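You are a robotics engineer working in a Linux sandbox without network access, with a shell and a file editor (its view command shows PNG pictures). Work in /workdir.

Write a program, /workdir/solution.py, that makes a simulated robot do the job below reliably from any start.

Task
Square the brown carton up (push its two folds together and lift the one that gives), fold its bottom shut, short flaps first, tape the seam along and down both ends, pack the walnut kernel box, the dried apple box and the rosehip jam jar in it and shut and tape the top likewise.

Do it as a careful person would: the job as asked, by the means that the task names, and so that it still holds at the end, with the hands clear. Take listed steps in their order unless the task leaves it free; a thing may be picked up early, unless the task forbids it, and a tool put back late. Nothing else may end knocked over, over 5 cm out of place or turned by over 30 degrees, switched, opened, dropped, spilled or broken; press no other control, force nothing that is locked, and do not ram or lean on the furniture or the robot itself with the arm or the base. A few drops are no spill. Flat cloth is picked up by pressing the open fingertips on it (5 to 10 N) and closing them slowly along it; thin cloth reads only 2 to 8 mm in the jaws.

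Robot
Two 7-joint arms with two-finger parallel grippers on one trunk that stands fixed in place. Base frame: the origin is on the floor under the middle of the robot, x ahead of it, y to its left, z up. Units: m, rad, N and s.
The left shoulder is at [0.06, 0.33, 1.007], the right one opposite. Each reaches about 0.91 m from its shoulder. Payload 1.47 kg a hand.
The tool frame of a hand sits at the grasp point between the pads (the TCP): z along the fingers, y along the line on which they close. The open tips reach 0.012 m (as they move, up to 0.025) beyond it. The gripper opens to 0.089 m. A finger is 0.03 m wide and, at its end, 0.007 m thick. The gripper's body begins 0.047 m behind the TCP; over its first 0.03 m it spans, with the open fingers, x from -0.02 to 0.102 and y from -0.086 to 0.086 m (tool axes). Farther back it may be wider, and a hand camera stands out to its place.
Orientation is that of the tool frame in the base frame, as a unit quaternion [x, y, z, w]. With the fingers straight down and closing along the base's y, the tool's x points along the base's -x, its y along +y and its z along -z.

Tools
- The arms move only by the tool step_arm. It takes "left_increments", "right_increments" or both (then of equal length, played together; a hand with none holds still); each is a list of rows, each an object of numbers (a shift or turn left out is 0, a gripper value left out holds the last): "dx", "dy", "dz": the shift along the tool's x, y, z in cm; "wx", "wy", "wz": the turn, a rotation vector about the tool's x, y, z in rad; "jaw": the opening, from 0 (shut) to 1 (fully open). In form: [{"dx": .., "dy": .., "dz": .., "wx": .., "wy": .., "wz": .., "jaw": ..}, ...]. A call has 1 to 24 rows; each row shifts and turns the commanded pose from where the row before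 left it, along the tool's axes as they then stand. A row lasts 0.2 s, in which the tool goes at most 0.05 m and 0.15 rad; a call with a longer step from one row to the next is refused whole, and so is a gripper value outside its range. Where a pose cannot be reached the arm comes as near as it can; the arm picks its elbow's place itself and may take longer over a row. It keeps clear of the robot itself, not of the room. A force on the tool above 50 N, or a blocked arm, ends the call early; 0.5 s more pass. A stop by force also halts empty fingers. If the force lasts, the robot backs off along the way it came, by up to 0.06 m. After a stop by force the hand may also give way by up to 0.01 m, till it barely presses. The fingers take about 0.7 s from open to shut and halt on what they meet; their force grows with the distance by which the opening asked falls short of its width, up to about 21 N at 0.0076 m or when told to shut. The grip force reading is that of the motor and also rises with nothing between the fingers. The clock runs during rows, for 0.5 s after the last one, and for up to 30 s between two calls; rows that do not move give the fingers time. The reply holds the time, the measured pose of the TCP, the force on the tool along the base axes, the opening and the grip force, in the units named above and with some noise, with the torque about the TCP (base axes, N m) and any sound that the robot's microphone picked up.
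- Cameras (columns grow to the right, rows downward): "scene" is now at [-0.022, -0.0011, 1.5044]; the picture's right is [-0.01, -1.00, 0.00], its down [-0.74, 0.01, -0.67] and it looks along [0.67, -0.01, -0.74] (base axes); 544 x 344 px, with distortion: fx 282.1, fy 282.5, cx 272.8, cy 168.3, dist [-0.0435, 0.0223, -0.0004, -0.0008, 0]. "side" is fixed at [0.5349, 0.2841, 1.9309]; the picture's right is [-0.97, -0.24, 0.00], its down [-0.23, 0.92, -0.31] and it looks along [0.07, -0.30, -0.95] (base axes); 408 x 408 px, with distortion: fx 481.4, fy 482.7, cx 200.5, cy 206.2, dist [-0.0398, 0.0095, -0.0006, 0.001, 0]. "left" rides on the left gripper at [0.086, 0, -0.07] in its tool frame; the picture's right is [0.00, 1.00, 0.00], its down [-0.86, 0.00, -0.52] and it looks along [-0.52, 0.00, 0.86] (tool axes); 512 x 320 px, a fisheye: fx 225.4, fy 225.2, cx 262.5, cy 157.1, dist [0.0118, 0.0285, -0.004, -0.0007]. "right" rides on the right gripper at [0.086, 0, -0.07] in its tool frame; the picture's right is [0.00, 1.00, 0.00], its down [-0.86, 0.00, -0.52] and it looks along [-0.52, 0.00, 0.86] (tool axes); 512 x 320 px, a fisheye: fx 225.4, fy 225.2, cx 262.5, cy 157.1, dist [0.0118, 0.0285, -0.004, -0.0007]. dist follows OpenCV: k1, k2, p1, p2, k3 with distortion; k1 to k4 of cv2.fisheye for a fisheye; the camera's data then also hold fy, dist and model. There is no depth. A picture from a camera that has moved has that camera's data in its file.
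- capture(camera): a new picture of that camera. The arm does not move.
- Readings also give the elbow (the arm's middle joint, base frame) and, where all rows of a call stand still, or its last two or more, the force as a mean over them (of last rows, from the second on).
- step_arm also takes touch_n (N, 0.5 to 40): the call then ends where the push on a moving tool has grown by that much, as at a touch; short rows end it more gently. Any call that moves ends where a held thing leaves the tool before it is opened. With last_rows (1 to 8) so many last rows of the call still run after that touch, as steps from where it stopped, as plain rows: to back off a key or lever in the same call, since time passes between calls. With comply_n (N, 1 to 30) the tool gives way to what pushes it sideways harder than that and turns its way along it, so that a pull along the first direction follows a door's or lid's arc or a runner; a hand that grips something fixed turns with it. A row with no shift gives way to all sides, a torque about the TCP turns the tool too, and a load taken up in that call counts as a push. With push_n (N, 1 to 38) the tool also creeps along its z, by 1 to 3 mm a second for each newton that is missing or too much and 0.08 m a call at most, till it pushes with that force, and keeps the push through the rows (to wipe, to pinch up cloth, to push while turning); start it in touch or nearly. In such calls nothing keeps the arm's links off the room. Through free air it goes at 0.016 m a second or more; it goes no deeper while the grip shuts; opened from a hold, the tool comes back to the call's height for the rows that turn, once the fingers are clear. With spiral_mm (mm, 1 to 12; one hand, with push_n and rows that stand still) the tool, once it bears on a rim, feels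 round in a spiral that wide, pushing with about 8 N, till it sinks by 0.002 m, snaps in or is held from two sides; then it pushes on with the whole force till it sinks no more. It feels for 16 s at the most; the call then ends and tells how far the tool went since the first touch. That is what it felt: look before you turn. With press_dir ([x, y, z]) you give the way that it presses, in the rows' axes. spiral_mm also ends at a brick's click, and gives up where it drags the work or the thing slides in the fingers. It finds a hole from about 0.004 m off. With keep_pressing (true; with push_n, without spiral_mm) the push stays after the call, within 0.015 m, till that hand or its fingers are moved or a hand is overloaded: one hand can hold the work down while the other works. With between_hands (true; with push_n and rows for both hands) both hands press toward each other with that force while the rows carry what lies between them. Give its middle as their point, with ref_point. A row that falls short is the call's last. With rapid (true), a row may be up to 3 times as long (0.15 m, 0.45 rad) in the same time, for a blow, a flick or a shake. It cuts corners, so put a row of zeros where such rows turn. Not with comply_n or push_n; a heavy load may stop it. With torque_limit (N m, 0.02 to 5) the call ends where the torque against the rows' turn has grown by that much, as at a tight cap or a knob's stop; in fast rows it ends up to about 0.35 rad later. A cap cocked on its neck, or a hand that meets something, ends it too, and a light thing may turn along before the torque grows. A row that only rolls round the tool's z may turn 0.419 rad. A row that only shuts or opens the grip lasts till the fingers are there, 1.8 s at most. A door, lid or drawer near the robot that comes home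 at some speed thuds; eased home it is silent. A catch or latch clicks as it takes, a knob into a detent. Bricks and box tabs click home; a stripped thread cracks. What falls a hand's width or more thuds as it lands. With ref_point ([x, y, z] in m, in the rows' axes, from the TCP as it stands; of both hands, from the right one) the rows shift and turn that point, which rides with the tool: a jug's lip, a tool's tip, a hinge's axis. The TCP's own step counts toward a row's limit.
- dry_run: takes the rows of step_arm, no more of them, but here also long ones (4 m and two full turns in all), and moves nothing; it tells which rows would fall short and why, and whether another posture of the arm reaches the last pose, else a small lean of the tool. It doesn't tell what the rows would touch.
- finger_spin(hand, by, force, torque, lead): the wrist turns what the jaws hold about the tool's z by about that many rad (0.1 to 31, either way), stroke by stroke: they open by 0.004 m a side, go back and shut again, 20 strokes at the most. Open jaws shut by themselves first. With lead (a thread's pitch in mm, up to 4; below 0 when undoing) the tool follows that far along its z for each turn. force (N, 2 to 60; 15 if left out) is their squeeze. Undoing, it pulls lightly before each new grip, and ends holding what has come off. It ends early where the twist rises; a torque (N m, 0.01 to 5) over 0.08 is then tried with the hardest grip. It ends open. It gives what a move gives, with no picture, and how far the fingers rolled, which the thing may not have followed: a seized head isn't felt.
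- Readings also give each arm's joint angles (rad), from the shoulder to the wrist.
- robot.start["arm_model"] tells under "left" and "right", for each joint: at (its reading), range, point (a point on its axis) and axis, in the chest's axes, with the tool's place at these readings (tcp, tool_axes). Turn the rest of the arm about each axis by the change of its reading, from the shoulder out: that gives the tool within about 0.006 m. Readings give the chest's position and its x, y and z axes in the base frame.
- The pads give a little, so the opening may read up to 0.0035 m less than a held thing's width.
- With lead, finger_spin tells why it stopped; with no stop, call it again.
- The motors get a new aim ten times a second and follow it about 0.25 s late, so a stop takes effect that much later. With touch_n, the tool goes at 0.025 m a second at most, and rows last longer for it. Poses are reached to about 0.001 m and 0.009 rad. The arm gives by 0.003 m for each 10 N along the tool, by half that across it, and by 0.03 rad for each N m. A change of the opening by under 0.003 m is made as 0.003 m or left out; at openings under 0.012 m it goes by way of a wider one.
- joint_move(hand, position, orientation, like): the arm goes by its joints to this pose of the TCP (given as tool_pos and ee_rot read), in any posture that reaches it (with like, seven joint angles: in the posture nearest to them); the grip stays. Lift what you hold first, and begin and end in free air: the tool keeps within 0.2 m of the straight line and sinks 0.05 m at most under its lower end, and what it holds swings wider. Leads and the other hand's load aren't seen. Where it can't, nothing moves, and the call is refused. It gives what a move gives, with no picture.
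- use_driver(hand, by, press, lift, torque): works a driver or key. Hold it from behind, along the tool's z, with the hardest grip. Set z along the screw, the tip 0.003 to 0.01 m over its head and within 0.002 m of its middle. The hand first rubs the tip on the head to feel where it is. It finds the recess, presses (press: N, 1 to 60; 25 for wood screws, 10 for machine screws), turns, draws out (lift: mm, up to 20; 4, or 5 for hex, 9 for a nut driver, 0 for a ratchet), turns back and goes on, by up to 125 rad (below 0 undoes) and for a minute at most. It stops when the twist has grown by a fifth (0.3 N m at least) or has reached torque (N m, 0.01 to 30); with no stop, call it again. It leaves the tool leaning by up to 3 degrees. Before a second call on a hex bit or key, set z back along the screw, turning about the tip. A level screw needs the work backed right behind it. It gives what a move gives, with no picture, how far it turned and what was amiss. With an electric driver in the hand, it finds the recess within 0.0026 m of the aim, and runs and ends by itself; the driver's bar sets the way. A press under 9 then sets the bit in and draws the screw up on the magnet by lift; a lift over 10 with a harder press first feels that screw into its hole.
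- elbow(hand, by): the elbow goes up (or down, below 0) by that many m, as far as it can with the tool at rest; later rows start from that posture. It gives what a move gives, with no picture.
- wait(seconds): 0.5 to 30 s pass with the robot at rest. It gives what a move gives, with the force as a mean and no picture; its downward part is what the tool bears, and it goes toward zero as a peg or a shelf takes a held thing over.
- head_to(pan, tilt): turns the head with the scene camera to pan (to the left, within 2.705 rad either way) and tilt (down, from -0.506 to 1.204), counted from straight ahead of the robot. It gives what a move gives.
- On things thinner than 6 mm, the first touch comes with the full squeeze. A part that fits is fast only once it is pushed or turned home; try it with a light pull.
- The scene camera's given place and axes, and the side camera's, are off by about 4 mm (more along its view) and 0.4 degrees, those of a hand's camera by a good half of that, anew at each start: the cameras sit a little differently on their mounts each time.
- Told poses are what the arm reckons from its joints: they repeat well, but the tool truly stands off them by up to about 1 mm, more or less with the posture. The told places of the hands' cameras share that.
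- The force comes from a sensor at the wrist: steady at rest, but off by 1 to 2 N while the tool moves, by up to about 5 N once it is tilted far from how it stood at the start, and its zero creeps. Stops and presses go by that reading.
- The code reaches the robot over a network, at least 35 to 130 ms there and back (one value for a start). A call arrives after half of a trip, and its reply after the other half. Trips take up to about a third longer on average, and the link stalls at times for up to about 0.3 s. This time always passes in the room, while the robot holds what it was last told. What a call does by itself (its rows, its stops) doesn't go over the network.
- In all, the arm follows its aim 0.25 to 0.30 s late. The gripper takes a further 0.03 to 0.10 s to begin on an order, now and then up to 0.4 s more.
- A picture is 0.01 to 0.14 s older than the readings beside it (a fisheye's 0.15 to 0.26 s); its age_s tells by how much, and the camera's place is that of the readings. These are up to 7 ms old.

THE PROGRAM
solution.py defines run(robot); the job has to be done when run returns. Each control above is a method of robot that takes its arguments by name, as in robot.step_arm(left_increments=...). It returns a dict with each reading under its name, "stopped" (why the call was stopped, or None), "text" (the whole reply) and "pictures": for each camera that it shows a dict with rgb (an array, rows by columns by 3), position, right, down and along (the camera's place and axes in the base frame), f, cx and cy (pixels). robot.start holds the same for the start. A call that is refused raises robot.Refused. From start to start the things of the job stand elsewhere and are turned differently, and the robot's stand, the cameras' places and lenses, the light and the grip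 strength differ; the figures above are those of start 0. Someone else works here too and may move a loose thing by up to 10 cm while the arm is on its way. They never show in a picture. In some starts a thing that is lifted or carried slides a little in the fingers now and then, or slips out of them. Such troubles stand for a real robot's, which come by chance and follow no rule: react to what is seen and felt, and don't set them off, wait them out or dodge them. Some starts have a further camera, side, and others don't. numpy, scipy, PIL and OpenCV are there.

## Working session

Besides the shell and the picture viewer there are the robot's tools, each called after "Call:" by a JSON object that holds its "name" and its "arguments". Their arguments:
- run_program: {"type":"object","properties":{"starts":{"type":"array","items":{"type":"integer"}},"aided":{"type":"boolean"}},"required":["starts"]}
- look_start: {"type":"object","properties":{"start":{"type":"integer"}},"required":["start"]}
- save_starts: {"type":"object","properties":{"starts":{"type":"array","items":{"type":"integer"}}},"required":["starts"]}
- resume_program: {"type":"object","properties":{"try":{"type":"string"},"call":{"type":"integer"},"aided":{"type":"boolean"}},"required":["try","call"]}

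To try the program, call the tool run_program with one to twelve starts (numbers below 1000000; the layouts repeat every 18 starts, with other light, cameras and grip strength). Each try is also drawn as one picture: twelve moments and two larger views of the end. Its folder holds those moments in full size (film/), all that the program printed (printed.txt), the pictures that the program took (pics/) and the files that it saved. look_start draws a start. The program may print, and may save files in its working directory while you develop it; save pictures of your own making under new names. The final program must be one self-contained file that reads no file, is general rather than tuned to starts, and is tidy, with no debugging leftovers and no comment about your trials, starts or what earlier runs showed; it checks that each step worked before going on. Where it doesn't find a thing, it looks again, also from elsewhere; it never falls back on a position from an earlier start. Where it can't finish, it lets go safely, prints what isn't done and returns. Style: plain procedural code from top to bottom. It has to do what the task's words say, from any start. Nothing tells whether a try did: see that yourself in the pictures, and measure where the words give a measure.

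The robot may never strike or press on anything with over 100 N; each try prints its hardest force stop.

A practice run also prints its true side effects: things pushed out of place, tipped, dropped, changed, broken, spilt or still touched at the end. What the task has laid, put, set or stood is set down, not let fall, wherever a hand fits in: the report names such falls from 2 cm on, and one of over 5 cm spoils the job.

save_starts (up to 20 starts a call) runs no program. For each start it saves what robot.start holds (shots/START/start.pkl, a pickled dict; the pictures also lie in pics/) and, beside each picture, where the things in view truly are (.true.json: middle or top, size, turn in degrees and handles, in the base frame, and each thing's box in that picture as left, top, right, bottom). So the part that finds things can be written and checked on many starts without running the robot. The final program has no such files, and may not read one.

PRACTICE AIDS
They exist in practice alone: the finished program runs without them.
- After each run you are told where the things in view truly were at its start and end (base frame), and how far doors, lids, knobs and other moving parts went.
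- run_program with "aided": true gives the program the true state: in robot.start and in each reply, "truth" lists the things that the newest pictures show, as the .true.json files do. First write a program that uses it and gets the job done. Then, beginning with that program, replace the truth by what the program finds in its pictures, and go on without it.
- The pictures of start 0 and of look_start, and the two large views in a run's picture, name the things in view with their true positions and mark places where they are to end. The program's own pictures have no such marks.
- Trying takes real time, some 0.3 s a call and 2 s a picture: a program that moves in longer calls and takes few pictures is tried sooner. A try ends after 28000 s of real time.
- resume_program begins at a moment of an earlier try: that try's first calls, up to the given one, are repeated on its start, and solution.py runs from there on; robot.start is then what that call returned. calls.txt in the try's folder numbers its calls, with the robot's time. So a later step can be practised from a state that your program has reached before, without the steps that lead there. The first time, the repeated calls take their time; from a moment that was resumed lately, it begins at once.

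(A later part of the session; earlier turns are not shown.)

View /workdir/tmp/scenes0.png

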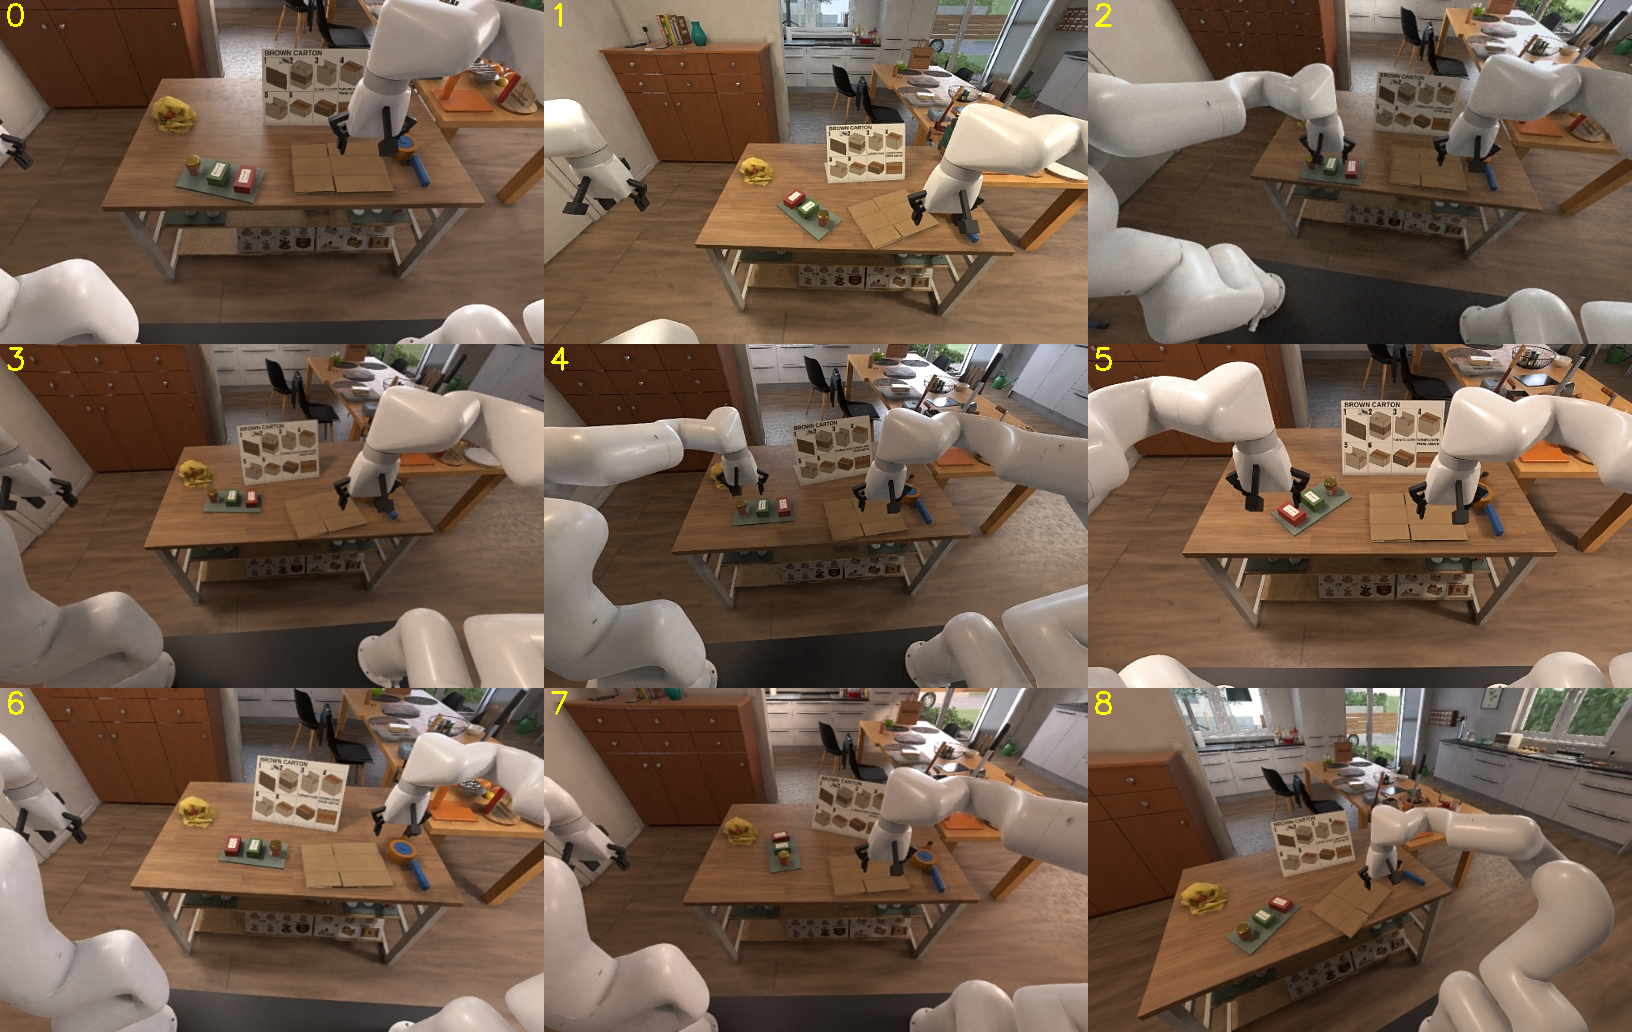

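View /workdir/tmp/side0.png

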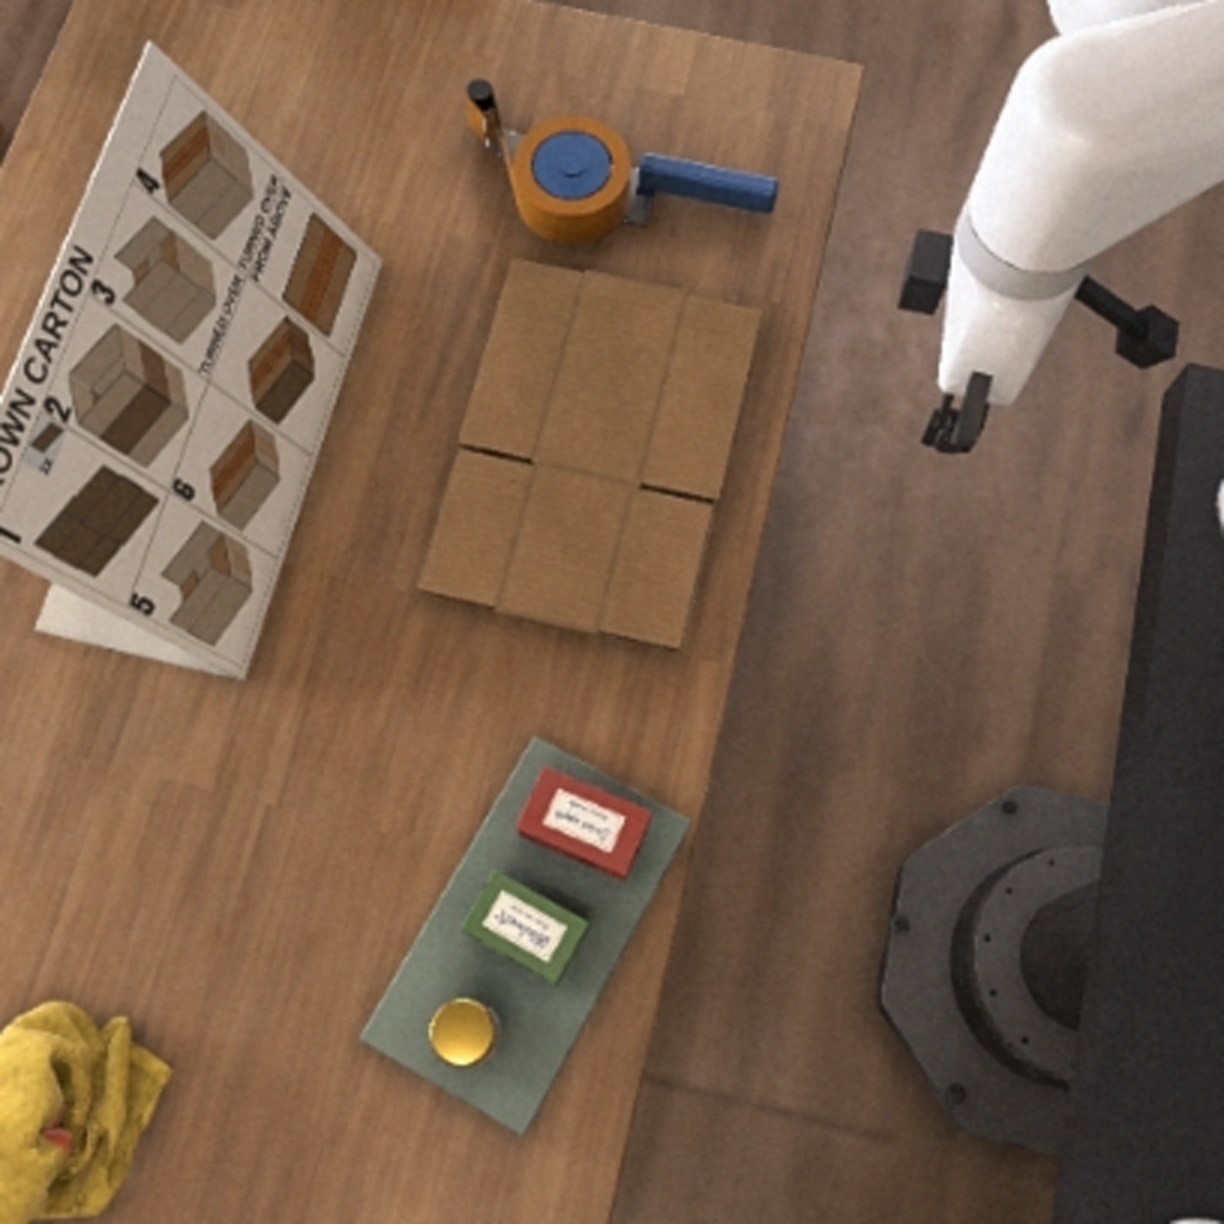

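View /workdir/tmp/scenes1.png

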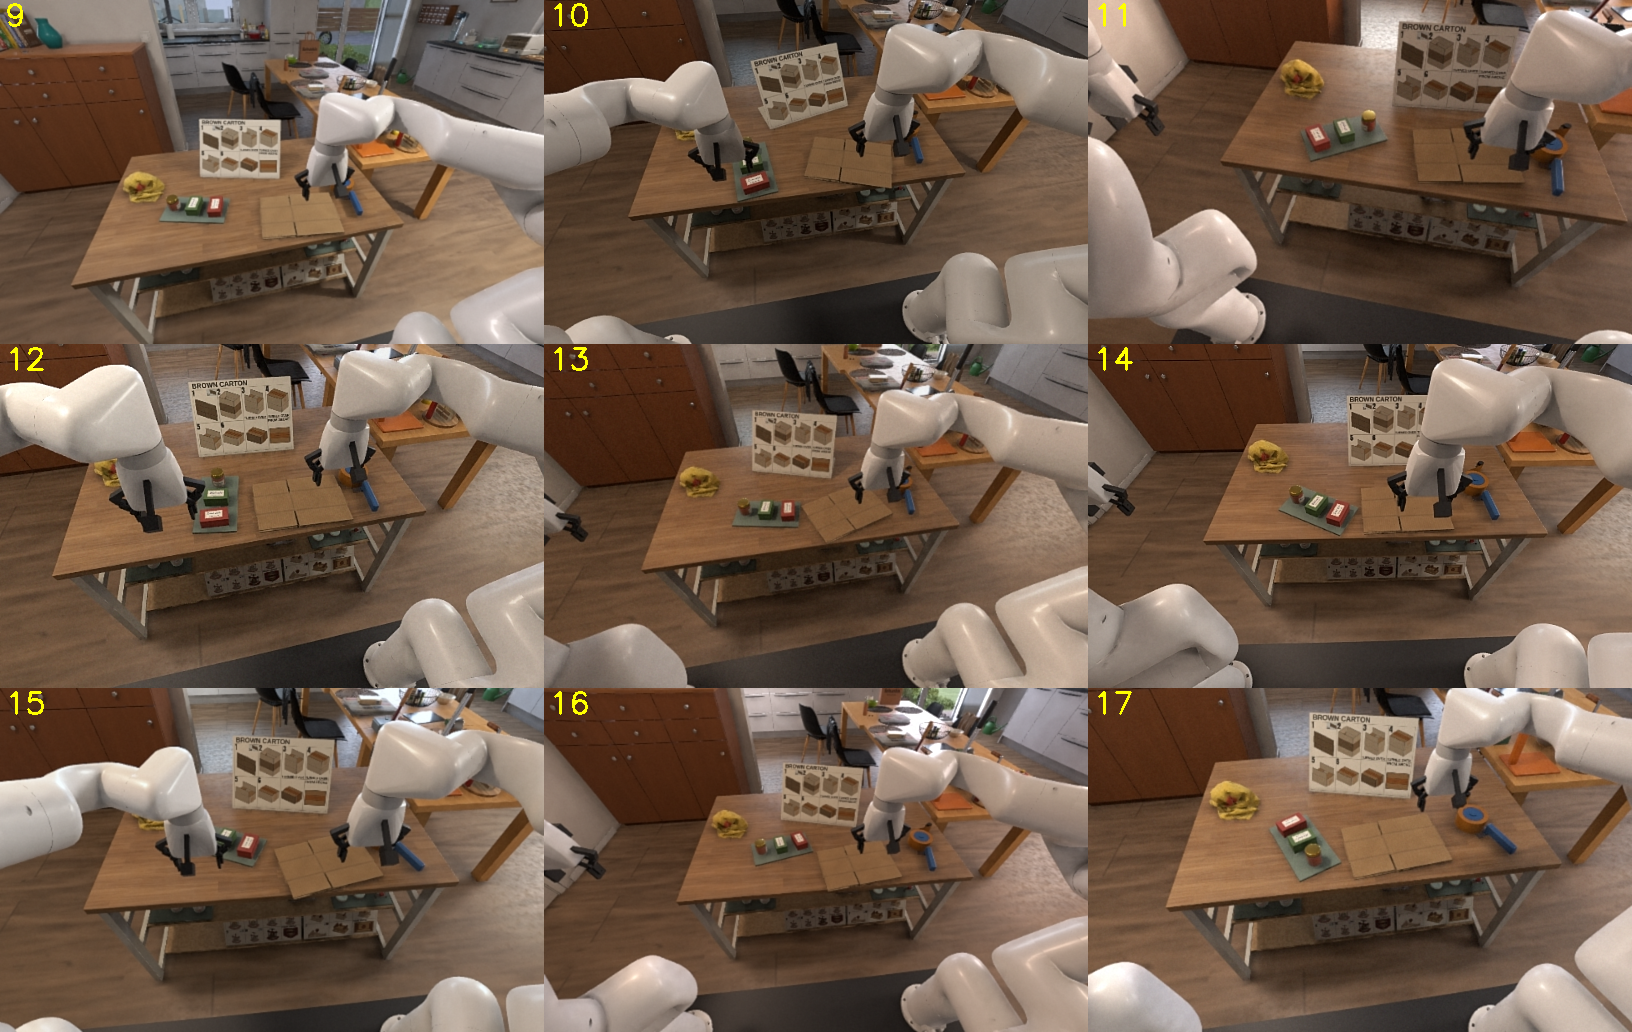

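```bash
cd /workdir; cat > tmp/truth.py <<'E'
import pickle,json,glob
for i in range(18):
    s=pickle.load(open(f'shots/{i}/start.pkl','rb'))
    T={}
    for f in glob.glob(f'shots/{i}/pics/*.true.json'):
        for t in json.load(open(f))['things']: T[t['name']]=t
    print('==',i,list(s['pictures']),s['left_tool_pos'],s['right_tool_pos'],s['chest position'],s['chest axes'][0],s['head pan, tilt'], s['pictures']['scene']['position'],s['pictures']['scene']['f'],s['pictures']['scene']['rgb'].shape, s['pictures']['left']['f'],s['pictures']['left']['rgb'].shape,s['pictures']['left']['model'])
    for n,t in T.items():
        if 'flap' in n or 'wall' in n or 'inside' in n:
            if i in (1,2): print('   ',n,{k:v for k,v in t.items() if k not in('name','box')})
            continue
        print('   ',n,t.get('centre'),t.get('size'),t.get('yaw'),t.get('tilt'),t.get('foot_top_z'))
E
python3 tmp/truth.py
```

```text
== 0 ['scene', 'right', 'left', 'side'] [0.4622, 0.6538, 1.0032] [0.416, -0.2014, 1.0923] [-0.0001, 0.0001, 1.0071] [1.0, -0.0002, 0.0] [-0.014, 0.831] [-2.2000e-02 -1.1000e-03  1.5044e+00] 282.1 (344, 544, 3) 225.4 (320, 512, 3) fisheye
    brown carton [0.674, -0.18, 0.742] [0.2, 0.096, 0.004] -90.0 0 [0.74, 0.743]
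    walnut kernel box [0.626, 0.177, 0.769] [0.085, 0.052, 0.04] -15.0 0 [0.749, 0.789]
    dried apple box [0.601, 0.085, 0.767] [0.095, 0.055, 0.036] -10.0 0 [0.749, 0.785]
    rosehip jam jar [0.65, 0.266, 0.781] [0.052, 0.052, 0.064] -5.0 0 [0.749, 0.813]
== 1 ['scene', 'right', 'left', 'side'] [0.4041, 0.5351, 1.0776] [0.3663, -0.2831, 1.0929] [0.0, 0.0001, 1.0072] [1.0, -0.0002, 0.0] [0.026, 0.649] [-0.0143  0.0023  1.5197] 223.6 (344, 544, 3) 225.4 (320, 512, 3) fisheye
    brown carton [0.655, -0.252, 0.742] [0.2, 0.096, 0.004] -67.0 0 [0.74, 0.743]
    walnut kernel box [0.689, 0.058, 0.769] [0.085, 0.052, 0.04] 137.0 0 [0.749, 0.789]
    brown carton inside {'top': [0.616, -0.268, 0.813], 'size': [0.188, 0.128], 'yaw': -67.0}
    dried apple box [0.754, 0.128, 0.767] [0.095, 0.055, 0.036] 142.0 0 [0.749, 0.785]
    rosehip jam jar [0.626, -0.009, 0.781] [0.052, 0.052, 0.064] 147.0 0 [0.749, 0.813]
    brown carton left bottom flap {'centre': [0.569, -0.255, 0.748], 'handles': [[0.553, -0.286, 0.749]], 'moves': 'turns', 'axis': [0.39, -0.92, 0.03], 'pivot': [0.602, -0.241, 0.748], 'now': 0.0, 'shut_open': [90.0, 0.0]}
    brown carton front bottom flap {'centre': [0.577, -0.284, 0.742], 'handles': [[0.54, -0.265, 0.742]], 'moves': 'turns', 'axis': [-0.39, 0.92, 0.0], 'pivot': [0.61, -0.271, 0.742], 'now': 0.0, 'shut_open': [90.0, 0.0]}
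    brown carton left wall {'centre': [0.643, -0.224, 0.748], 'moves': 'turns', 'axis': [-0.92, -0.39, 0.0], 'pivot': [0.67, -0.289, 0.749], 'now': 2.0, 'shut_open': [90.0, 0.0]}
== 2 ['scene', 'right', 'left', 'side'] [0.4276, 0.1765, 1.0138] [0.4155, -0.2039, 1.0622] [0.0001, -0.0, 1.007] [1.0, -0.0002, 0.0] [0.143, 0.855] [-0.0241  0.0113  1.5025] 214.4 (344, 544, 3) 225.4 (320, 512, 3) fisheye
    walnut kernel box [0.598, 0.237, 0.769] [0.085, 0.052, 0.04] 0.0 0 [0.749, 0.789]
    brown carton inside {'top': [0.632, -0.13, 0.813], 'size': [0.188, 0.128], 'yaw': -90.0}
    dried apple box [0.598, 0.142, 0.767] [0.095, 0.055, 0.036] 5.0 0 [0.749, 0.785]
    rosehip jam jar [0.598, 0.329, 0.781] [0.052, 0.052, 0.064] 10.0 0 [0.749, 0.813]
    produce board [0.598, 0.234, 0.744] [0.15, 0.28, 0.009] 0.0 0 [0.74, 0.749]
    brown carton back bottom flap {'centre': [0.591, -0.27, 0.751], 'handles': [[0.563, -0.302, 0.751]], 'moves': 'turns', 'axis': [0.0, -1.0, 0.0], 'pivot': [0.626, -0.27, 0.751], 'now': 0.0, 'shut_open': [90.0, 0.0]}
    brown carton front bottom flap {'centre': [0.591, -0.13, 0.742], 'handles': [[0.563, -0.098, 0.742]], 'moves': 'turns', 'axis': [0.0, 1.0, 0.0], 'pivot': [0.626, -0.13, 0.742], 'now': 0.0, 'shut_open': [90.0, 0.0]}
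    brown carton left bottom flap {'centre': [0.595, -0.1, 0.748], 'handles': [[0.567, -0.122, 0.749]], 'moves': 'turns', 'axis': [0.0, -1.0, 0.03], 'pivot': [0.63, -0.1, 0.748], 'now': 0.0, 'shut_open': [90.0, 0.0]}
    brown carton back wall {'centre': [0.674, -0.27, 0.751], 'moves': 'turns', 'axis': [-1.0, 0.0, 0.0], 'pivot': [0.674, -0.37, 0.749], 'now': 178.0, 'shut_open': [90.0, 0.0]}
    brown carton left wall {'centre': [0.674, -0.1, 0.748], 'moves': 'turns', 'axis': [-1.0, 0.0, 0.0], 'pivot': [0.674, -0.17, 0.749], 'now': 2.0, 'shut_open': [90.0, 0.0]}
== 3 ['scene', 'right', 'left', 'side'] [0.4812, 0.6285, 1.0421] [0.3768, -0.269, 1.0878] [-0.0, -0.0, 1.007] [1.0, -0.0002, 0.0] [-0.061, 0.82] [-0.0217 -0.0049  1.5053] 213.4 (344, 544, 3) 225.4 (320, 512, 3) fisheye
    brown carton [0.642, -0.224, 0.742] [0.2, 0.096, 0.004] -78.0 0 [0.74, 0.743]
    walnut kernel box [0.756, 0.144, 0.769] [0.085, 0.052, 0.04] -5.0 0 [0.749, 0.789]
    dried apple box [0.747, 0.049, 0.767] [0.095, 0.055, 0.036] 0.0 0 [0.749, 0.785]
    rosehip jam jar [0.764, 0.236, 0.781] [0.052, 0.052, 0.064] 5.0 0 [0.749, 0.813]
== 4 ['scene', 'right', 'left', 'side'] [0.5835, 0.2011, 0.984] [0.4422, -0.2217, 1.0251] [0.0001, 0.0001, 1.0072] [1.0, -0.0002, 0.0] [-0.065, 0.819] [-0.0215 -0.0052  1.5054] 221.9 (344, 544, 3) 225.4 (320, 512, 3) fisheye
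    brown carton [0.643, -0.194, 0.742] [0.2, 0.096, 0.004] -84.0 0 [0.74, 0.743]
    walnut kernel box [0.707, 0.196, 0.769] [0.085, 0.052, 0.04] 2.0 0 [0.749, 0.789]
    dried apple box [0.71, 0.101, 0.767] [0.095, 0.055, 0.036] 7.0 0 [0.749, 0.785]
    rosehip jam jar [0.704, 0.288, 0.781] [0.052, 0.052, 0.064] 12.0 0 [0.749, 0.813]
    produce board [0.707, 0.193, 0.744] [0.15, 0.28, 0.009] 2.0 0 [0.74, 0.749]
== 5 ['scene', 'right', 'left', 'side'] [0.4207, 0.1925, 1.0763] [0.4232, -0.1873, 1.0358] [-0.0001, -0.0, 1.0068] [1.0, -0.0002, 0.0] [-0.009, 0.812] [-2.1000e-02 -7.0000e-04  1.5061e+00] 277.6 (344, 544, 3) 225.4 (320, 512, 3) fisheye
    walnut kernel box [0.732, 0.186, 0.769] [0.085, 0.052, 0.04] -136.0 0 [0.749, 0.789]
    dried apple box [0.666, 0.253, 0.767] [0.095, 0.055, 0.036] -130.0 0 [0.749, 0.785]
    rosehip jam jar [0.797, 0.12, 0.781] [0.052, 0.052, 0.064] -126.0 0 [0.749, 0.813]
== 6 ['scene', 'right', 'left', 'side'] [0.4649, 0.6502, 1.0347] [0.5749, -0.3234, 1.0125] [-0.0, -0.0001, 1.0072] [1.0, 0.0, 0.0] [0.058, 0.808] [-0.021   0.0047  1.5064] 243.4 (344, 544, 3) 225.4 (320, 512, 3) fisheye
    brown carton [0.668, -0.169, 0.742] [0.2, 0.096, 0.004] -85.0 0 [0.74, 0.743]
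    walnut kernel box [0.72, 0.138, 0.769] [0.085, 0.052, 0.04] 174.0 0 [0.749, 0.789]
    dried apple box [0.73, 0.233, 0.767] [0.095, 0.055, 0.036] 180.0 0 [0.749, 0.785]
    rosehip jam jar [0.71, 0.047, 0.781] [0.052, 0.052, 0.064] -176.0 0 [0.749, 0.813]
    blue tape gun [0.698, -0.497, 0.769] [0.307, 0.125, 0.058] 4.0 0 [0.74, 0.798]
== 7 ['scene', 'right', 'left', 'side'] [0.4629, 0.6532, 1.0134] [0.418, -0.1979, 1.048] [0.0, 0.0, 1.007] [1.0, -0.0002, 0.0] [-0.016, 0.764] [-1.89e-02 -1.20e-03  1.51e+00] 219.0 (344, 544, 3) 225.4 (320, 512, 3) fisheye
    brown carton [0.662, -0.178, 0.742] [0.2, 0.096, 0.004] -85.0 0 [0.74, 0.743]
    walnut kernel box [0.816, 0.161, 0.769] [0.085, 0.052, 0.04] 102.0 0 [0.749, 0.789]
    dried apple box [0.909, 0.181, 0.767] [0.095, 0.055, 0.036] 108.0 0 [0.749, 0.785]
    rosehip jam jar [0.726, 0.142, 0.781] [0.052, 0.052, 0.064] 112.0 0 [0.749, 0.813]
== 8 ['scene', 'right', 'left', 'side'] [0.407, 0.5301, 1.0812] [0.4901, -0.3616, 0.9905] [-0.0001, 0.0, 1.0069] [1.0, -0.0002, 0.0] [-0.443, 0.606] [-0.0214 -0.0383  1.5236] 219.9 (344, 544, 3) 225.4 (320, 512, 3) fisheye
    brown carton [0.632, -0.267, 0.742] [0.2, 0.096, 0.004] -62.0 0 [0.74, 0.743]
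    walnut kernel box [0.71, 0.066, 0.769] [0.085, 0.052, 0.04] 35.0 0 [0.749, 0.789]
    dried apple box [0.765, -0.012, 0.767] [0.095, 0.055, 0.036] 40.0 0 [0.749, 0.785]
    rosehip jam jar [0.658, 0.142, 0.781] [0.052, 0.052, 0.064] 45.0 0 [0.749, 0.813]
    blue tape gun [0.731, -0.63, 0.769] [0.307, 0.125, 0.058] 18.0 0 [0.74, 0.798]
== 9 ['scene', 'right', 'left', 'side'] [0.3807, 0.57, 1.0849] [0.4456, -0.2684, 1.0622] [0.0001, -0.0, 1.0071] [1.0, -0.0002, 0.0] [-0.213, 0.628] [-0.0155 -0.0186  1.5215] 235.0 (344, 544, 3) 225.4 (320, 512, 3) fisheye
    brown carton [0.664, -0.219, 0.742] [0.2, 0.096, 0.004] -97.0 0 [0.74, 0.743]
    walnut kernel box [0.778, 0.159, 0.769] [0.085, 0.052, 0.04] -14.0 0 [0.749, 0.789]
    dried apple box [0.755, 0.067, 0.767] [0.095, 0.055, 0.036] -9.0 0 [0.749, 0.785]
    rosehip jam jar [0.801, 0.249, 0.781] [0.052, 0.052, 0.064] -4.0 0 [0.749, 0.813]
== 10 ['scene', 'right', 'left', 'side'] [0.4414, 0.1387, 0.9968] [0.3933, -0.2447, 1.0618] [0.0001, 0.0, 1.007] [1.0, -0.0002, 0.0] [-0.173, 0.843] [-0.0238 -0.0136  1.5035] 252.2 (344, 544, 3) 225.4 (320, 512, 3) fisheye
    walnut kernel box [0.664, 0.128, 0.769] [0.085, 0.052, 0.04] -82.0 0 [0.749, 0.789]
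    dried apple box [0.57, 0.114, 0.767] [0.095, 0.055, 0.036] -76.0 0 [0.749, 0.785]
    rosehip jam jar [0.755, 0.141, 0.781] [0.052, 0.052, 0.064] -72.0 0 [0.749, 0.813]
    produce board [0.661, 0.127, 0.744] [0.15, 0.28, 0.009] -82.0 0 [0.74, 0.749]
== 11 ['scene', 'right', 'left', 'side'] [0.3542, 0.6018, 1.0488] [0.4246, -0.1842, 1.0338] [-0.0001, 0.0, 1.0069] [1.0, -0.0002, 0.0] [0.194, 0.894] [-0.0268  0.0147  1.4996] 295.0 (344, 544, 3) 225.4 (320, 512, 3) fisheye
    brown carton [0.67, -0.133, 0.742] [0.2, 0.096, 0.004] -81.0 0 [0.74, 0.743]
    walnut kernel box [0.696, 0.218, 0.769] [0.085, 0.052, 0.04] -149.0 0 [0.749, 0.789]
    dried apple box [0.647, 0.3, 0.767] [0.095, 0.055, 0.036] -144.0 0 [0.749, 0.785]
    rosehip jam jar [0.744, 0.139, 0.781] [0.052, 0.052, 0.064] -139.0 0 [0.749, 0.813]
== 12 ['scene', 'right', 'left', 'side'] [0.3742, 0.1144, 1.0758] [0.4475, -0.2799, 1.0422] [0.0001, -0.0001, 1.007] [1.0, -0.0002, 0.0] [-0.216, 0.852] [-0.0249 -0.0169  1.5029] 280.3 (344, 544, 3) 225.4 (320, 512, 3) fisheye
    walnut kernel box [0.711, 0.032, 0.769] [0.085, 0.052, 0.04] -99.0 0 [0.749, 0.789]
    dried apple box [0.617, 0.048, 0.767] [0.095, 0.055, 0.036] -94.0 0 [0.749, 0.785]
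    rosehip jam jar [0.802, 0.018, 0.781] [0.052, 0.052, 0.064] -89.0 0 [0.749, 0.813]
    blue tape gun [0.689, -0.515, 0.769] [0.307, 0.125, 0.058] -6.0 0 [0.74, 0.798]
== 13 ['scene', 'right', 'left', 'side'] [0.4833, 0.6259, 0.9867] [0.4419, -0.2613, 1.0408] [-0.0001, -0.0, 1.0071] [1.0, -0.0002, 0.0] [-0.166, 0.817] [-0.0224 -0.0134  1.5056] 237.1 (344, 544, 3) 225.4 (320, 512, 3) fisheye
    brown carton [0.652, -0.193, 0.742] [0.2, 0.096, 0.004] -72.0 0 [0.74, 0.743]
    walnut kernel box [0.712, 0.088, 0.769] [0.085, 0.052, 0.04] -12.0 0 [0.749, 0.789]
    dried apple box [0.693, -0.005, 0.767] [0.095, 0.055, 0.036] -6.0 0 [0.749, 0.785]
    rosehip jam jar [0.731, 0.178, 0.781] [0.052, 0.052, 0.064] -2.0 0 [0.749, 0.813]
== 14 ['scene', 'right', 'left', 'side'] [0.4486, 0.6696, 0.9859] [0.3614, -0.151, 1.0835] [-0.0001, -0.0001, 1.007] [1.0, 0.0, 0.0] [-0.028, 0.857] [-0.0234 -0.0021  1.5023] 251.4 (344, 544, 3) 225.4 (320, 512, 3) fisheye
    brown carton [0.646, -0.122, 0.742] [0.2, 0.096, 0.004] -89.0 0 [0.74, 0.743]
    walnut kernel box [0.65, 0.152, 0.769] [0.085, 0.052, 0.04] -28.0 0 [0.749, 0.789]
    dried apple box [0.606, 0.068, 0.767] [0.095, 0.055, 0.036] -22.0 0 [0.749, 0.785]
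    rosehip jam jar [0.693, 0.233, 0.781] [0.052, 0.052, 0.064] -18.0 0 [0.749, 0.813]
== 15 ['scene', 'right', 'left', 'side'] [0.4443, 0.1301, 0.9988] [0.3896, -0.2498, 1.0542] [-0.0001, -0.0001, 1.007] [1.0, -0.0002, 0.0] [-0.098, 0.824] [-0.022  -0.0078  1.505 ] 280.4 (344, 544, 3) 225.4 (320, 512, 3) fisheye
    brown carton [0.625, -0.196, 0.742] [0.2, 0.096, 0.004] -79.0 0 [0.74, 0.743]
    walnut kernel box [0.769, 0.103, 0.769] [0.085, 0.052, 0.04] -26.0 0 [0.749, 0.789]
    dried apple box [0.728, 0.017, 0.767] [0.095, 0.055, 0.036] -20.0 0 [0.749, 0.785]
    rosehip jam jar [0.808, 0.186, 0.781] [0.052, 0.052, 0.064] -15.0 0 [0.749, 0.813]
    produce board [0.767, 0.1, 0.744] [0.15, 0.28, 0.009] -25.0 0 [0.74, 0.749]
== 16 ['scene', 'right', 'left', 'side'] [0.3869, 0.5615, 1.0743] [0.4386, -0.2391, 1.0431] [0.0, 0.0001, 1.0071] [1.0, -0.0002, 0.0] [-0.101, 0.806] [-0.0207 -0.0083  1.506 ] 223.9 (344, 544, 3) 225.4 (320, 512, 3) fisheye
    brown carton [0.628, -0.192, 0.742] [0.2, 0.096, 0.004] -84.0 0 [0.74, 0.743]
    walnut kernel box [0.773, 0.086, 0.769] [0.085, 0.052, 0.04] 13.0 0 [0.749, 0.789]
    dried apple box [0.796, -0.006, 0.767] [0.095, 0.055, 0.036] 19.0 0 [0.749, 0.785]
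    rosehip jam jar [0.752, 0.176, 0.781] [0.052, 0.052, 0.064] 23.0 0 [0.749, 0.813]
== 17 ['scene', 'right', 'left', 'side'] [0.468, 0.6461, 1.0137] [0.5615, -0.2986, 1.0005] [-0.0001, -0.0001, 1.0069] [1.0, 0.0, 0.0] [-0.14, 0.852] [-0.0238 -0.011   1.5027] 297.3 (344, 544, 3) 225.4 (320, 512, 3) fisheye
    brown carton [0.663, -0.15, 0.742] [0.2, 0.096, 0.004] -84.0 0 [0.74, 0.743]
    walnut kernel box [0.704, 0.094, 0.769] [0.085, 0.052, 0.04] 114.0 0 [0.749, 0.789]
    dried apple box [0.791, 0.132, 0.767] [0.095, 0.055, 0.036] 119.0 0 [0.749, 0.785]
    rosehip jam jar [0.62, 0.057, 0.781] [0.052, 0.052, 0.064] 124.0 0 [0.749, 0.813]
    blue tape gun [0.701, -0.542, 0.769] [0.307, 0.125, 0.058] 18.0 0 [0.74, 0.798]
```

```bash
cd /workdir; cat > lib0.py <<'E'
import numpy as np, cv2, pickle
from scipy.spatial.transform import Rotation as Rot
np.set_printoptions(precision=4,suppress=True,linewidth=160)
S={}
def unit(v):
    v=np.asarray(v,float); return v/np.linalg.norm(v)
def frame(z,y):
    z=unit(z); y=np.asarray(y,float); y=unit(y-z*(y@z)); return np.column_stack([np.cross(y,z),y,z])
def pose(h):
    r=S['r']; return np.array(r[h+'_tool_pos']),Rot.from_quat(r[h+'_ee_rot']).as_matrix()
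def jm(h,p,R,**k):
    r=S['robot'].joint_move(hand=h,position=[float(x) for x in p],orientation=[float(x) for x in Rot.from_matrix(R).as_quat()],**k); S['r']=r; return r
def rows(p0,R0,p1,R1,v=0.04,w=0.14,jaw=None):
    rv=Rot.from_matrix(R0.T@R1).as_rotvec()
    n=max(1,int(np.ceil(max(np.linalg.norm(p1-p0)/v,np.linalg.norm(rv)/w))))
    out=[];R=R0
    for i in range(n):
        d=R.T@(p1-p0)/n*100
        o=dict(zip(['dx','dy','dz','wx','wy','wz'],[float(x) for x in list(d)+list(rv/n)]))
        if jaw is not None:o['jaw']=jaw
        out.append(o); R=R@Rot.from_rotvec(rv/n).as_matrix()
    return out
def mv(h,p,R=None,v=0.04,jaw=None,**k):
    p0,R0=pose(h)
    if R is None:R=R0
    rs=rows(p0,R0,np.array(p,float),R,v,jaw=jaw)
    for i in range(0,len(rs),24):
        r=S['robot'].step_arm(**{h+'_increments':rs[i:i+24]},**k); S['r']=r
        if r['stopped']: print('stopped',r['stopped']);break
    print(h,'at',pose(h)[0],'err',pose(h)[0]-p,'F',r[h+'_wrist_force'],'t',r['time_s'])
    return r
def cap(c,name):
    r=S['robot'].capture(camera=c); pic=r['pictures'][c]
    pickle.dump(pic,open(name+'.pkl','wb')); return pic
def camlook(campos,target,up=(0,0,1)):
    "tool pose such that the hand camera at campos looks at target; picture up ~ up"
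    a=unit(np.array(target,float)-campos); up=np.array(up,float)
    d=-unit(up-a*(a@up)); r=np.cross(d,a)
    C=np.column_stack([r,d,a]); Ct=np.column_stack([[0,1,0],unit([-0.855,0,-0.5185]),unit([-0.5185,0,0.855])])
    R=C@Ct.T
    return np.array(campos)-R@np.array([0.086,0,-0.07]),R
E
cat lib0.py > solution.py; cat >> solution.py <<'E'
def run(robot):
    S['robot']=robot; S['r']=robot.start
    print([a for a in dir(robot) if not a.startswith('_')])
    D=frame([0,0,-1],[0,1,0])
    r=mv('right',[0.62,-0.5,0.9],D); print(r['text']); print(r.keys(), r['pictures'].keys())
    cap('right','g1')
    mv('right',[0.72,-0.5,0.86],D); cap('right','g2')
    mv('right',[0.80,-0.5,0.85],D); cap('right','g3')
    R=frame([0,0,-1],[-1,0,0])
    mv('right',[0.78,-0.5,0.85],R); cap('right','g4')
    mv('right',[0.78,-0.58,0.84],R); cap('right','g5')
    R=frame([0,0,-1],[1,0,0])
    mv('right',[0.72,-0.48,0.9],D)
    mv('right',[0.76,-0.46,0.85],R); cap('right','g6')
    mv('right',[0.76,-0.38,0.83],R); cap('right','g7')
    mv('right',[0.6,-0.3,1.0],D)
    R=frame([1,0,-0.9],[0,1,0])
    mv('right',[0.85,-0.2,0.88],R); cap('right','p1')
    R=frame([1,0,-2],[0,1,0])
    mv('right',[0.88,-0.2,0.9],R); cap('right','p2')
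    mv('right',[0.88,-0.08,0.9],R); cap('right','p3')
    mv('right',[0.5,-0.25,0.9],D); cap('right','c1')
    mv('right',[0.48,-0.25,0.78],D); cap('right','c2')
    cap('scene','s1')
E
```

```text
(no output)
```

Call:
{"name": "run_program", "arguments": {"starts": [0], "aided": true}}

```text
start 0: the program ran to its end; ended at 28 s after 27 calls; force stops 0; side effects: none; picture: runs/002_start0/film.png
truly, at the start (base frame, m): brown carton middle [0.674, -0.18, 0.742], turned -90.0 degrees; walnut kernel box middle [0.626, 0.177, 0.769], turned -15.0 degrees; brown carton inside top [0.632, -0.18, 0.813], turned -90.0 degrees; dried apple box middle [0.601, 0.085, 0.767], turned -10.0 degrees; rosehip jam jar middle [0.65, 0.266, 0.781], turned -5.0 degrees; brown carton left bottom flap middle [0.595, -0.15, 0.748], turned to 0.0 degrees (shut 90.0, open 0.0); brown carton front bottom flap middle [0.591, -0.18, 0.742], turned to 0.0 degrees (shut 90.0, open 0.0); brown carton back bottom flap middle [0.591, -0.32, 0.751], turned to 0.0 degrees (shut 90.0, open 0.0); brown carton left wall middle [0.674, -0.15, 0.748], turned to 2.0 degrees (shut 90.0, open 0.0); brown carton back wall middle [0.674, -0.32, 0.751], turned to 178.0 degrees (shut 90.0, open 0.0)
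truly, at the end (base frame, m): brown carton middle [0.674, -0.18, 0.742], turned -90.0 degrees; walnut kernel box middle [0.626, 0.177, 0.769], turned -15.0 degrees; brown carton inside top [0.632, -0.18, 0.813], turned -90.0 degrees; dried apple box middle [0.601, 0.085, 0.767], turned -10.0 degrees; rosehip jam jar middle [0.65, 0.266, 0.781], turned -5.0 degrees; brown carton back bottom flap middle [0.591, -0.32, 0.751], turned to 0.0 degrees (shut 90.0, open 0.0); brown carton front bottom flap middle [0.591, -0.18, 0.742], turned to 0.0 degrees (shut 90.0, open 0.0); brown carton right bottom flap middle [0.594, -0.35, 0.744], turned to -0.0 degrees (shut 90.0, open 0.0); brown carton left bottom flap middle [0.595, -0.15, 0.748], turned to 0.0 degrees (shut 90.0, open 0.0); brown carton back wall middle [0.674, -0.32, 0.751], turned to 178.0 degrees (shut 90.0, open 0.0); brown carton left wall middle [0.674, -0.15, 0.748], turned to 2.0 degrees (shut 90.0, open 0.0); brown carton back top flap middle [0.758, -0.32, 0.751], turned to 0.0 degrees (shut 90.0, open 0.0); brown carton front top flap middle [0.758, -0.18, 0.742], turned to 0.0 degrees (shut 90.0, open 0.0); brown carton left top flap middle [0.754, -0.15, 0.748], turned to 0.0 degrees (shut 90.0, open 0.0); blue tape gun middle [0.719, -0.51, 0.769], turned 0.0 degrees
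truly, parts that move: brown carton left bottom flap turns from 90 (shut) to 0 (open) degrees: 0 at the start, 0 to 0 on the way, 0 at the end; brown carton front bottom flap turns from 90 (shut) to 0 (open) degrees: 0 at the start, 0 to 0 on the way, 0 at the end; brown carton back bottom flap turns from 90 (shut) to 0 (open) degrees: 0 at the start, 0 to 0 on the way, 0 at the end; brown carton left wall turns from 90 (shut) to 0 (open) degrees: 2 at the start, 2 to 2 on the way, 2 at the end; brown carton back wall turns from 90 (shut) to 0 (open) degrees: 178 at the start, 178 to 178 on the way, 178 at the end; brown carton back top flap turns from 90 (shut) to 0 (open) degrees: 0 at the start, 0 to 0 on the way, 0 at the end; brown carton front top flap turns from 90 (shut) to 0 (open) degrees: 0 at the start, 0 to 0 on the way, 0 at the end; brown carton left top flap turns from 90 (shut) to 0 (open) degrees: 0 at the start, 0 to 0 on the way, 0 at the end
0.1, 0.0] t 2.8
time_s: 2.8
left_tool_pos: [0.4621, 0.6539, 1.0031]
left_ee_rot: [0.0, 1.0, 0.001, 0.001]
left_wrist_force: [0.0, -0.3, -0.2]
left_wrist_torque: [0.05, 0.01, -0.01]
left_width: 0.0887
left_grip_force: 0.0
left_joint angles: [-0.44, 0.138, -0.257, 1.773, 0.037, 1.232, 2.436]
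left_elbow: [0.1358, 0.3808, 1.29]
right_tool_pos: [0.6205, -0.5004, 0.8997]
right_ee_rot: [-0.002, 1.0, 0.002, -0.001]
right_wrist_force: [0.5, 0.1, 0.0]
right_wrist_torque: [-0.01, 0.07, 0.0]
right_width: 0.0887
right_grip_force: 0.1
right_joint angles: [1.944, -0.942, -1.813, 1.578, -0.925, 1.372, -2.909]
right_elbow: [0.1972, -0.5389, 1.1688]
right joints allow a turn about the tool's z of: [6.283, -0.175]
chest position: [-0.0001, 0.0002, 1.0071]
chest axes: [[1.0, 0.0, 0.0], [0.0, 1.0, -0.0001], [0.0, 0.0001, 1.0]]
head pan, tilt: [-0.014, 0.831]
dict_keys(['stopped', 'text', 'time_s', 'left_tool_pos', 'left_ee_rot', 'left_wrist_force', 'left_wrist_torque', 'left_width', 'left_grip_force', 'left_joint angles', 'left_elbow', 'right_tool_pos', 'right_ee_rot', 'right_wrist_force', 'right_wrist_torque', 'right_width', 'right_grip_force', 'right_joint angles', 'right_elbow', "right joints allow a turn about the tool's z of", 'chest position', 'chest axes', 'head pan, tilt', 'truth', 'pictures']) dict_keys([])
right at [ 0.7194 -0.5002  0.8614] err [-0.0006 -0.0002  0.0014] F [0.2, -0.1, 0.1] t 5.1
right at [ 0.7476 -0.5001  0.8569] err [-0.0524 -0.0001  0.0069] F [-0.4, 0.0, 0.4] t 6.6
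right at [ 0.7464 -0.5002  0.8561] err [-0.0336 -0.0002  0.0061] F [-0.2, -0.3, 0.0] t 7.6
right at [ 0.7464 -0.5006  0.8554] err [-0.0336  0.0794  0.0154] F [0.1, -0.1, 0.1] t 9.3
right at [ 0.7199 -0.4797  0.9003] err [-0.0001  0.0003  0.0003] F [0.1, -0.1, -0.3] t 10.5
right at [ 0.7598 -0.4608  0.8494] err [-0.0002 -0.0008 -0.0006] F [0.3, 0.2, 0.0] t 13.6
right at [ 0.7599 -0.379   0.8299] err [-0.0001  0.001  -0.0001] F [0.4, -0.2, -0.1] t 15.1
right at [ 0.5998 -0.3015  0.9997] err [-0.0002 -0.0015 -0.0003] F [0.1, -0.3, 0.1] t 18.4
right at [ 0.8496 -0.1997  0.8797] err [-0.0004  0.0003 -0.0003] F [-0.1, 0.9, -0.3] t 20.6
right at [ 0.8759 -0.1987  0.8977] err [-0.0041  0.0013 -0.0023] F [-0.1, 1.2, -0.4] t 22.2
right at [ 0.8742 -0.1909  0.8974] err [-0.0058 -0.1109 -0.0026] F [0.0, 0.7, 0.0] t 23.4
right at [ 0.4997 -0.25    0.9004] err [-0.0003  0.      0.0004] F [0.0, -0.3, -0.5] t 26.2
right at [ 0.4789 -0.2501  0.7803] err [-0.0011 -0.0001  0.0003] F [0.0, 0.0, -0.2] t 27.8
```

```bash
cd /workdir; ls runs/002_start0 runs/002_start0/*/; cat runs/002_start0/calls.txt; head -c 600 runs/002_start0/printed.txt; cat > tmp/m.py <<'E'
import sys,cv2,numpy as np,glob
# usage: m.py out cols scale files...
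out,cols,sc=sys.argv[1],int(sys.argv[2]),float(sys.argv[3])
ims=[]
for f in sys.argv[4:]:
    im=cv2.imread(f); im=cv2.resize(im,None,fx=sc,fy=sc,interpolation=cv2.INTER_CUBIC if sc>1 else cv2.INTER_AREA)
    cv2.putText(im,f.split('/')[-1][:-4],(5,15),0,0.5,(0,255,255),1); ims.append(im)
H=max(i.shape[0] for i in ims);W=max(i.shape[1] for i in ims)
ims=[cv2.copyMakeBorder(i,0,H-i.shape[0],0,W-i.shape[1],0) for i in ims]
while len(ims)%cols: ims.append(np.zeros_like(ims[0]))
cv2.imwrite(out,np.vstack([np.hstack(ims[i:i+cols]) for i in range(0,len(ims),cols)]))
E
python3 tmp/m.py tmp/a.png 3 1.2 runs/002_start0/pics/*right.png
```

```text
runs/002_start0:
c1.pkl
c2.pkl
calls.txt
film
film.png
g1.pkl
g2.pkl
g3.pkl
g4.pkl
g5.pkl
g6.pkl
g7.pkl
p1.pkl
p2.pkl
p3.pkl
pics
printed.txt
s1.pkl
solution.py

runs/002_start0/film/:
00_0s.png
01_5s.png
02_5s.png
03_11s.png
04_11s.png
05_18s.png
06_18s.png
07_24s.png
08_24s.png
09_28s.png
10_28s.png
11_28s.png

runs/002_start0/pics/:
000_left.json
000_left.png
000_right.json
000_right.png
000_scene.json
000_scene.png
000_side.json
000_side.png
002_right.json
002_right.png
005_right.json
005_right.png
007_right.json
007_right.png
009_right.json
009_right.png
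011_right.json
011_right.png
015_right.json
015_right.png
017_right.json
017_right.png
021_right.json
021_right.png
023_right.json
023_right.png
025_right.json
025_right.png
028_right.json
028_right.png
030_right.json
030_right.png
031_scene.json
031_scene.png
1 2.8 s step_arm
2 3.0 s capture
3 5.1 s step_arm
4 5.2 s capture
5 6.6 s step_arm
6 6.7 s capture
7 7.6 s step_arm
8 7.7 s capture
9 9.3 s step_arm
10 9.5 s capture
11 10.5 s step_arm
12 13.6 s step_arm
13 13.7 s capture
14 15.1 s step_arm
15 15.2 s capture
16 18.4 s step_arm
17 20.6 s step_arm
18 20.8 s capture
19 22.2 s step_arm
20 22.3 s capture
21 23.4 s step_arm
22 23.5 s capture
23 26.2 s step_arm
24 26.4 s capture
25 27.8 s step_arm
26 27.9 s capture
27 28.1 s capture
['Refused', 'start']
right at [ 0.6205 -0.5004  0.8997] err [ 0.0005 -0.0004 -0.0003] F [0.5, 0.1, 0.0] t 2.8
time_s: 2.8
left_tool_pos: [0.4621, 0.6539, 1.0031]
left_ee_rot: [0.0, 1.0, 0.001, 0.001]
left_wrist_force: [0.0, -0.3, -0.2]
left_wrist_torque: [0.05, 0.01, -0.01]
left_width: 0.0887
left_grip_force: 0.0
left_joint angles: [-0.44, 0.138, -0.257, 1.773, 0.037, 1.232, 2.436]
left_elbow: [0.1358, 0.3808, 1.29]
right_tool_pos: [0.6205, -0.5004, 0.8997]
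right_ee_rot: [-0.002, 1.0, 0.002, -0.001]
right_wrist_force: [0.5, 0.1, 0.0]
right_wrist_torque: [-0.01, 0.07, 0.0]
right_width: 0.0887
r
```

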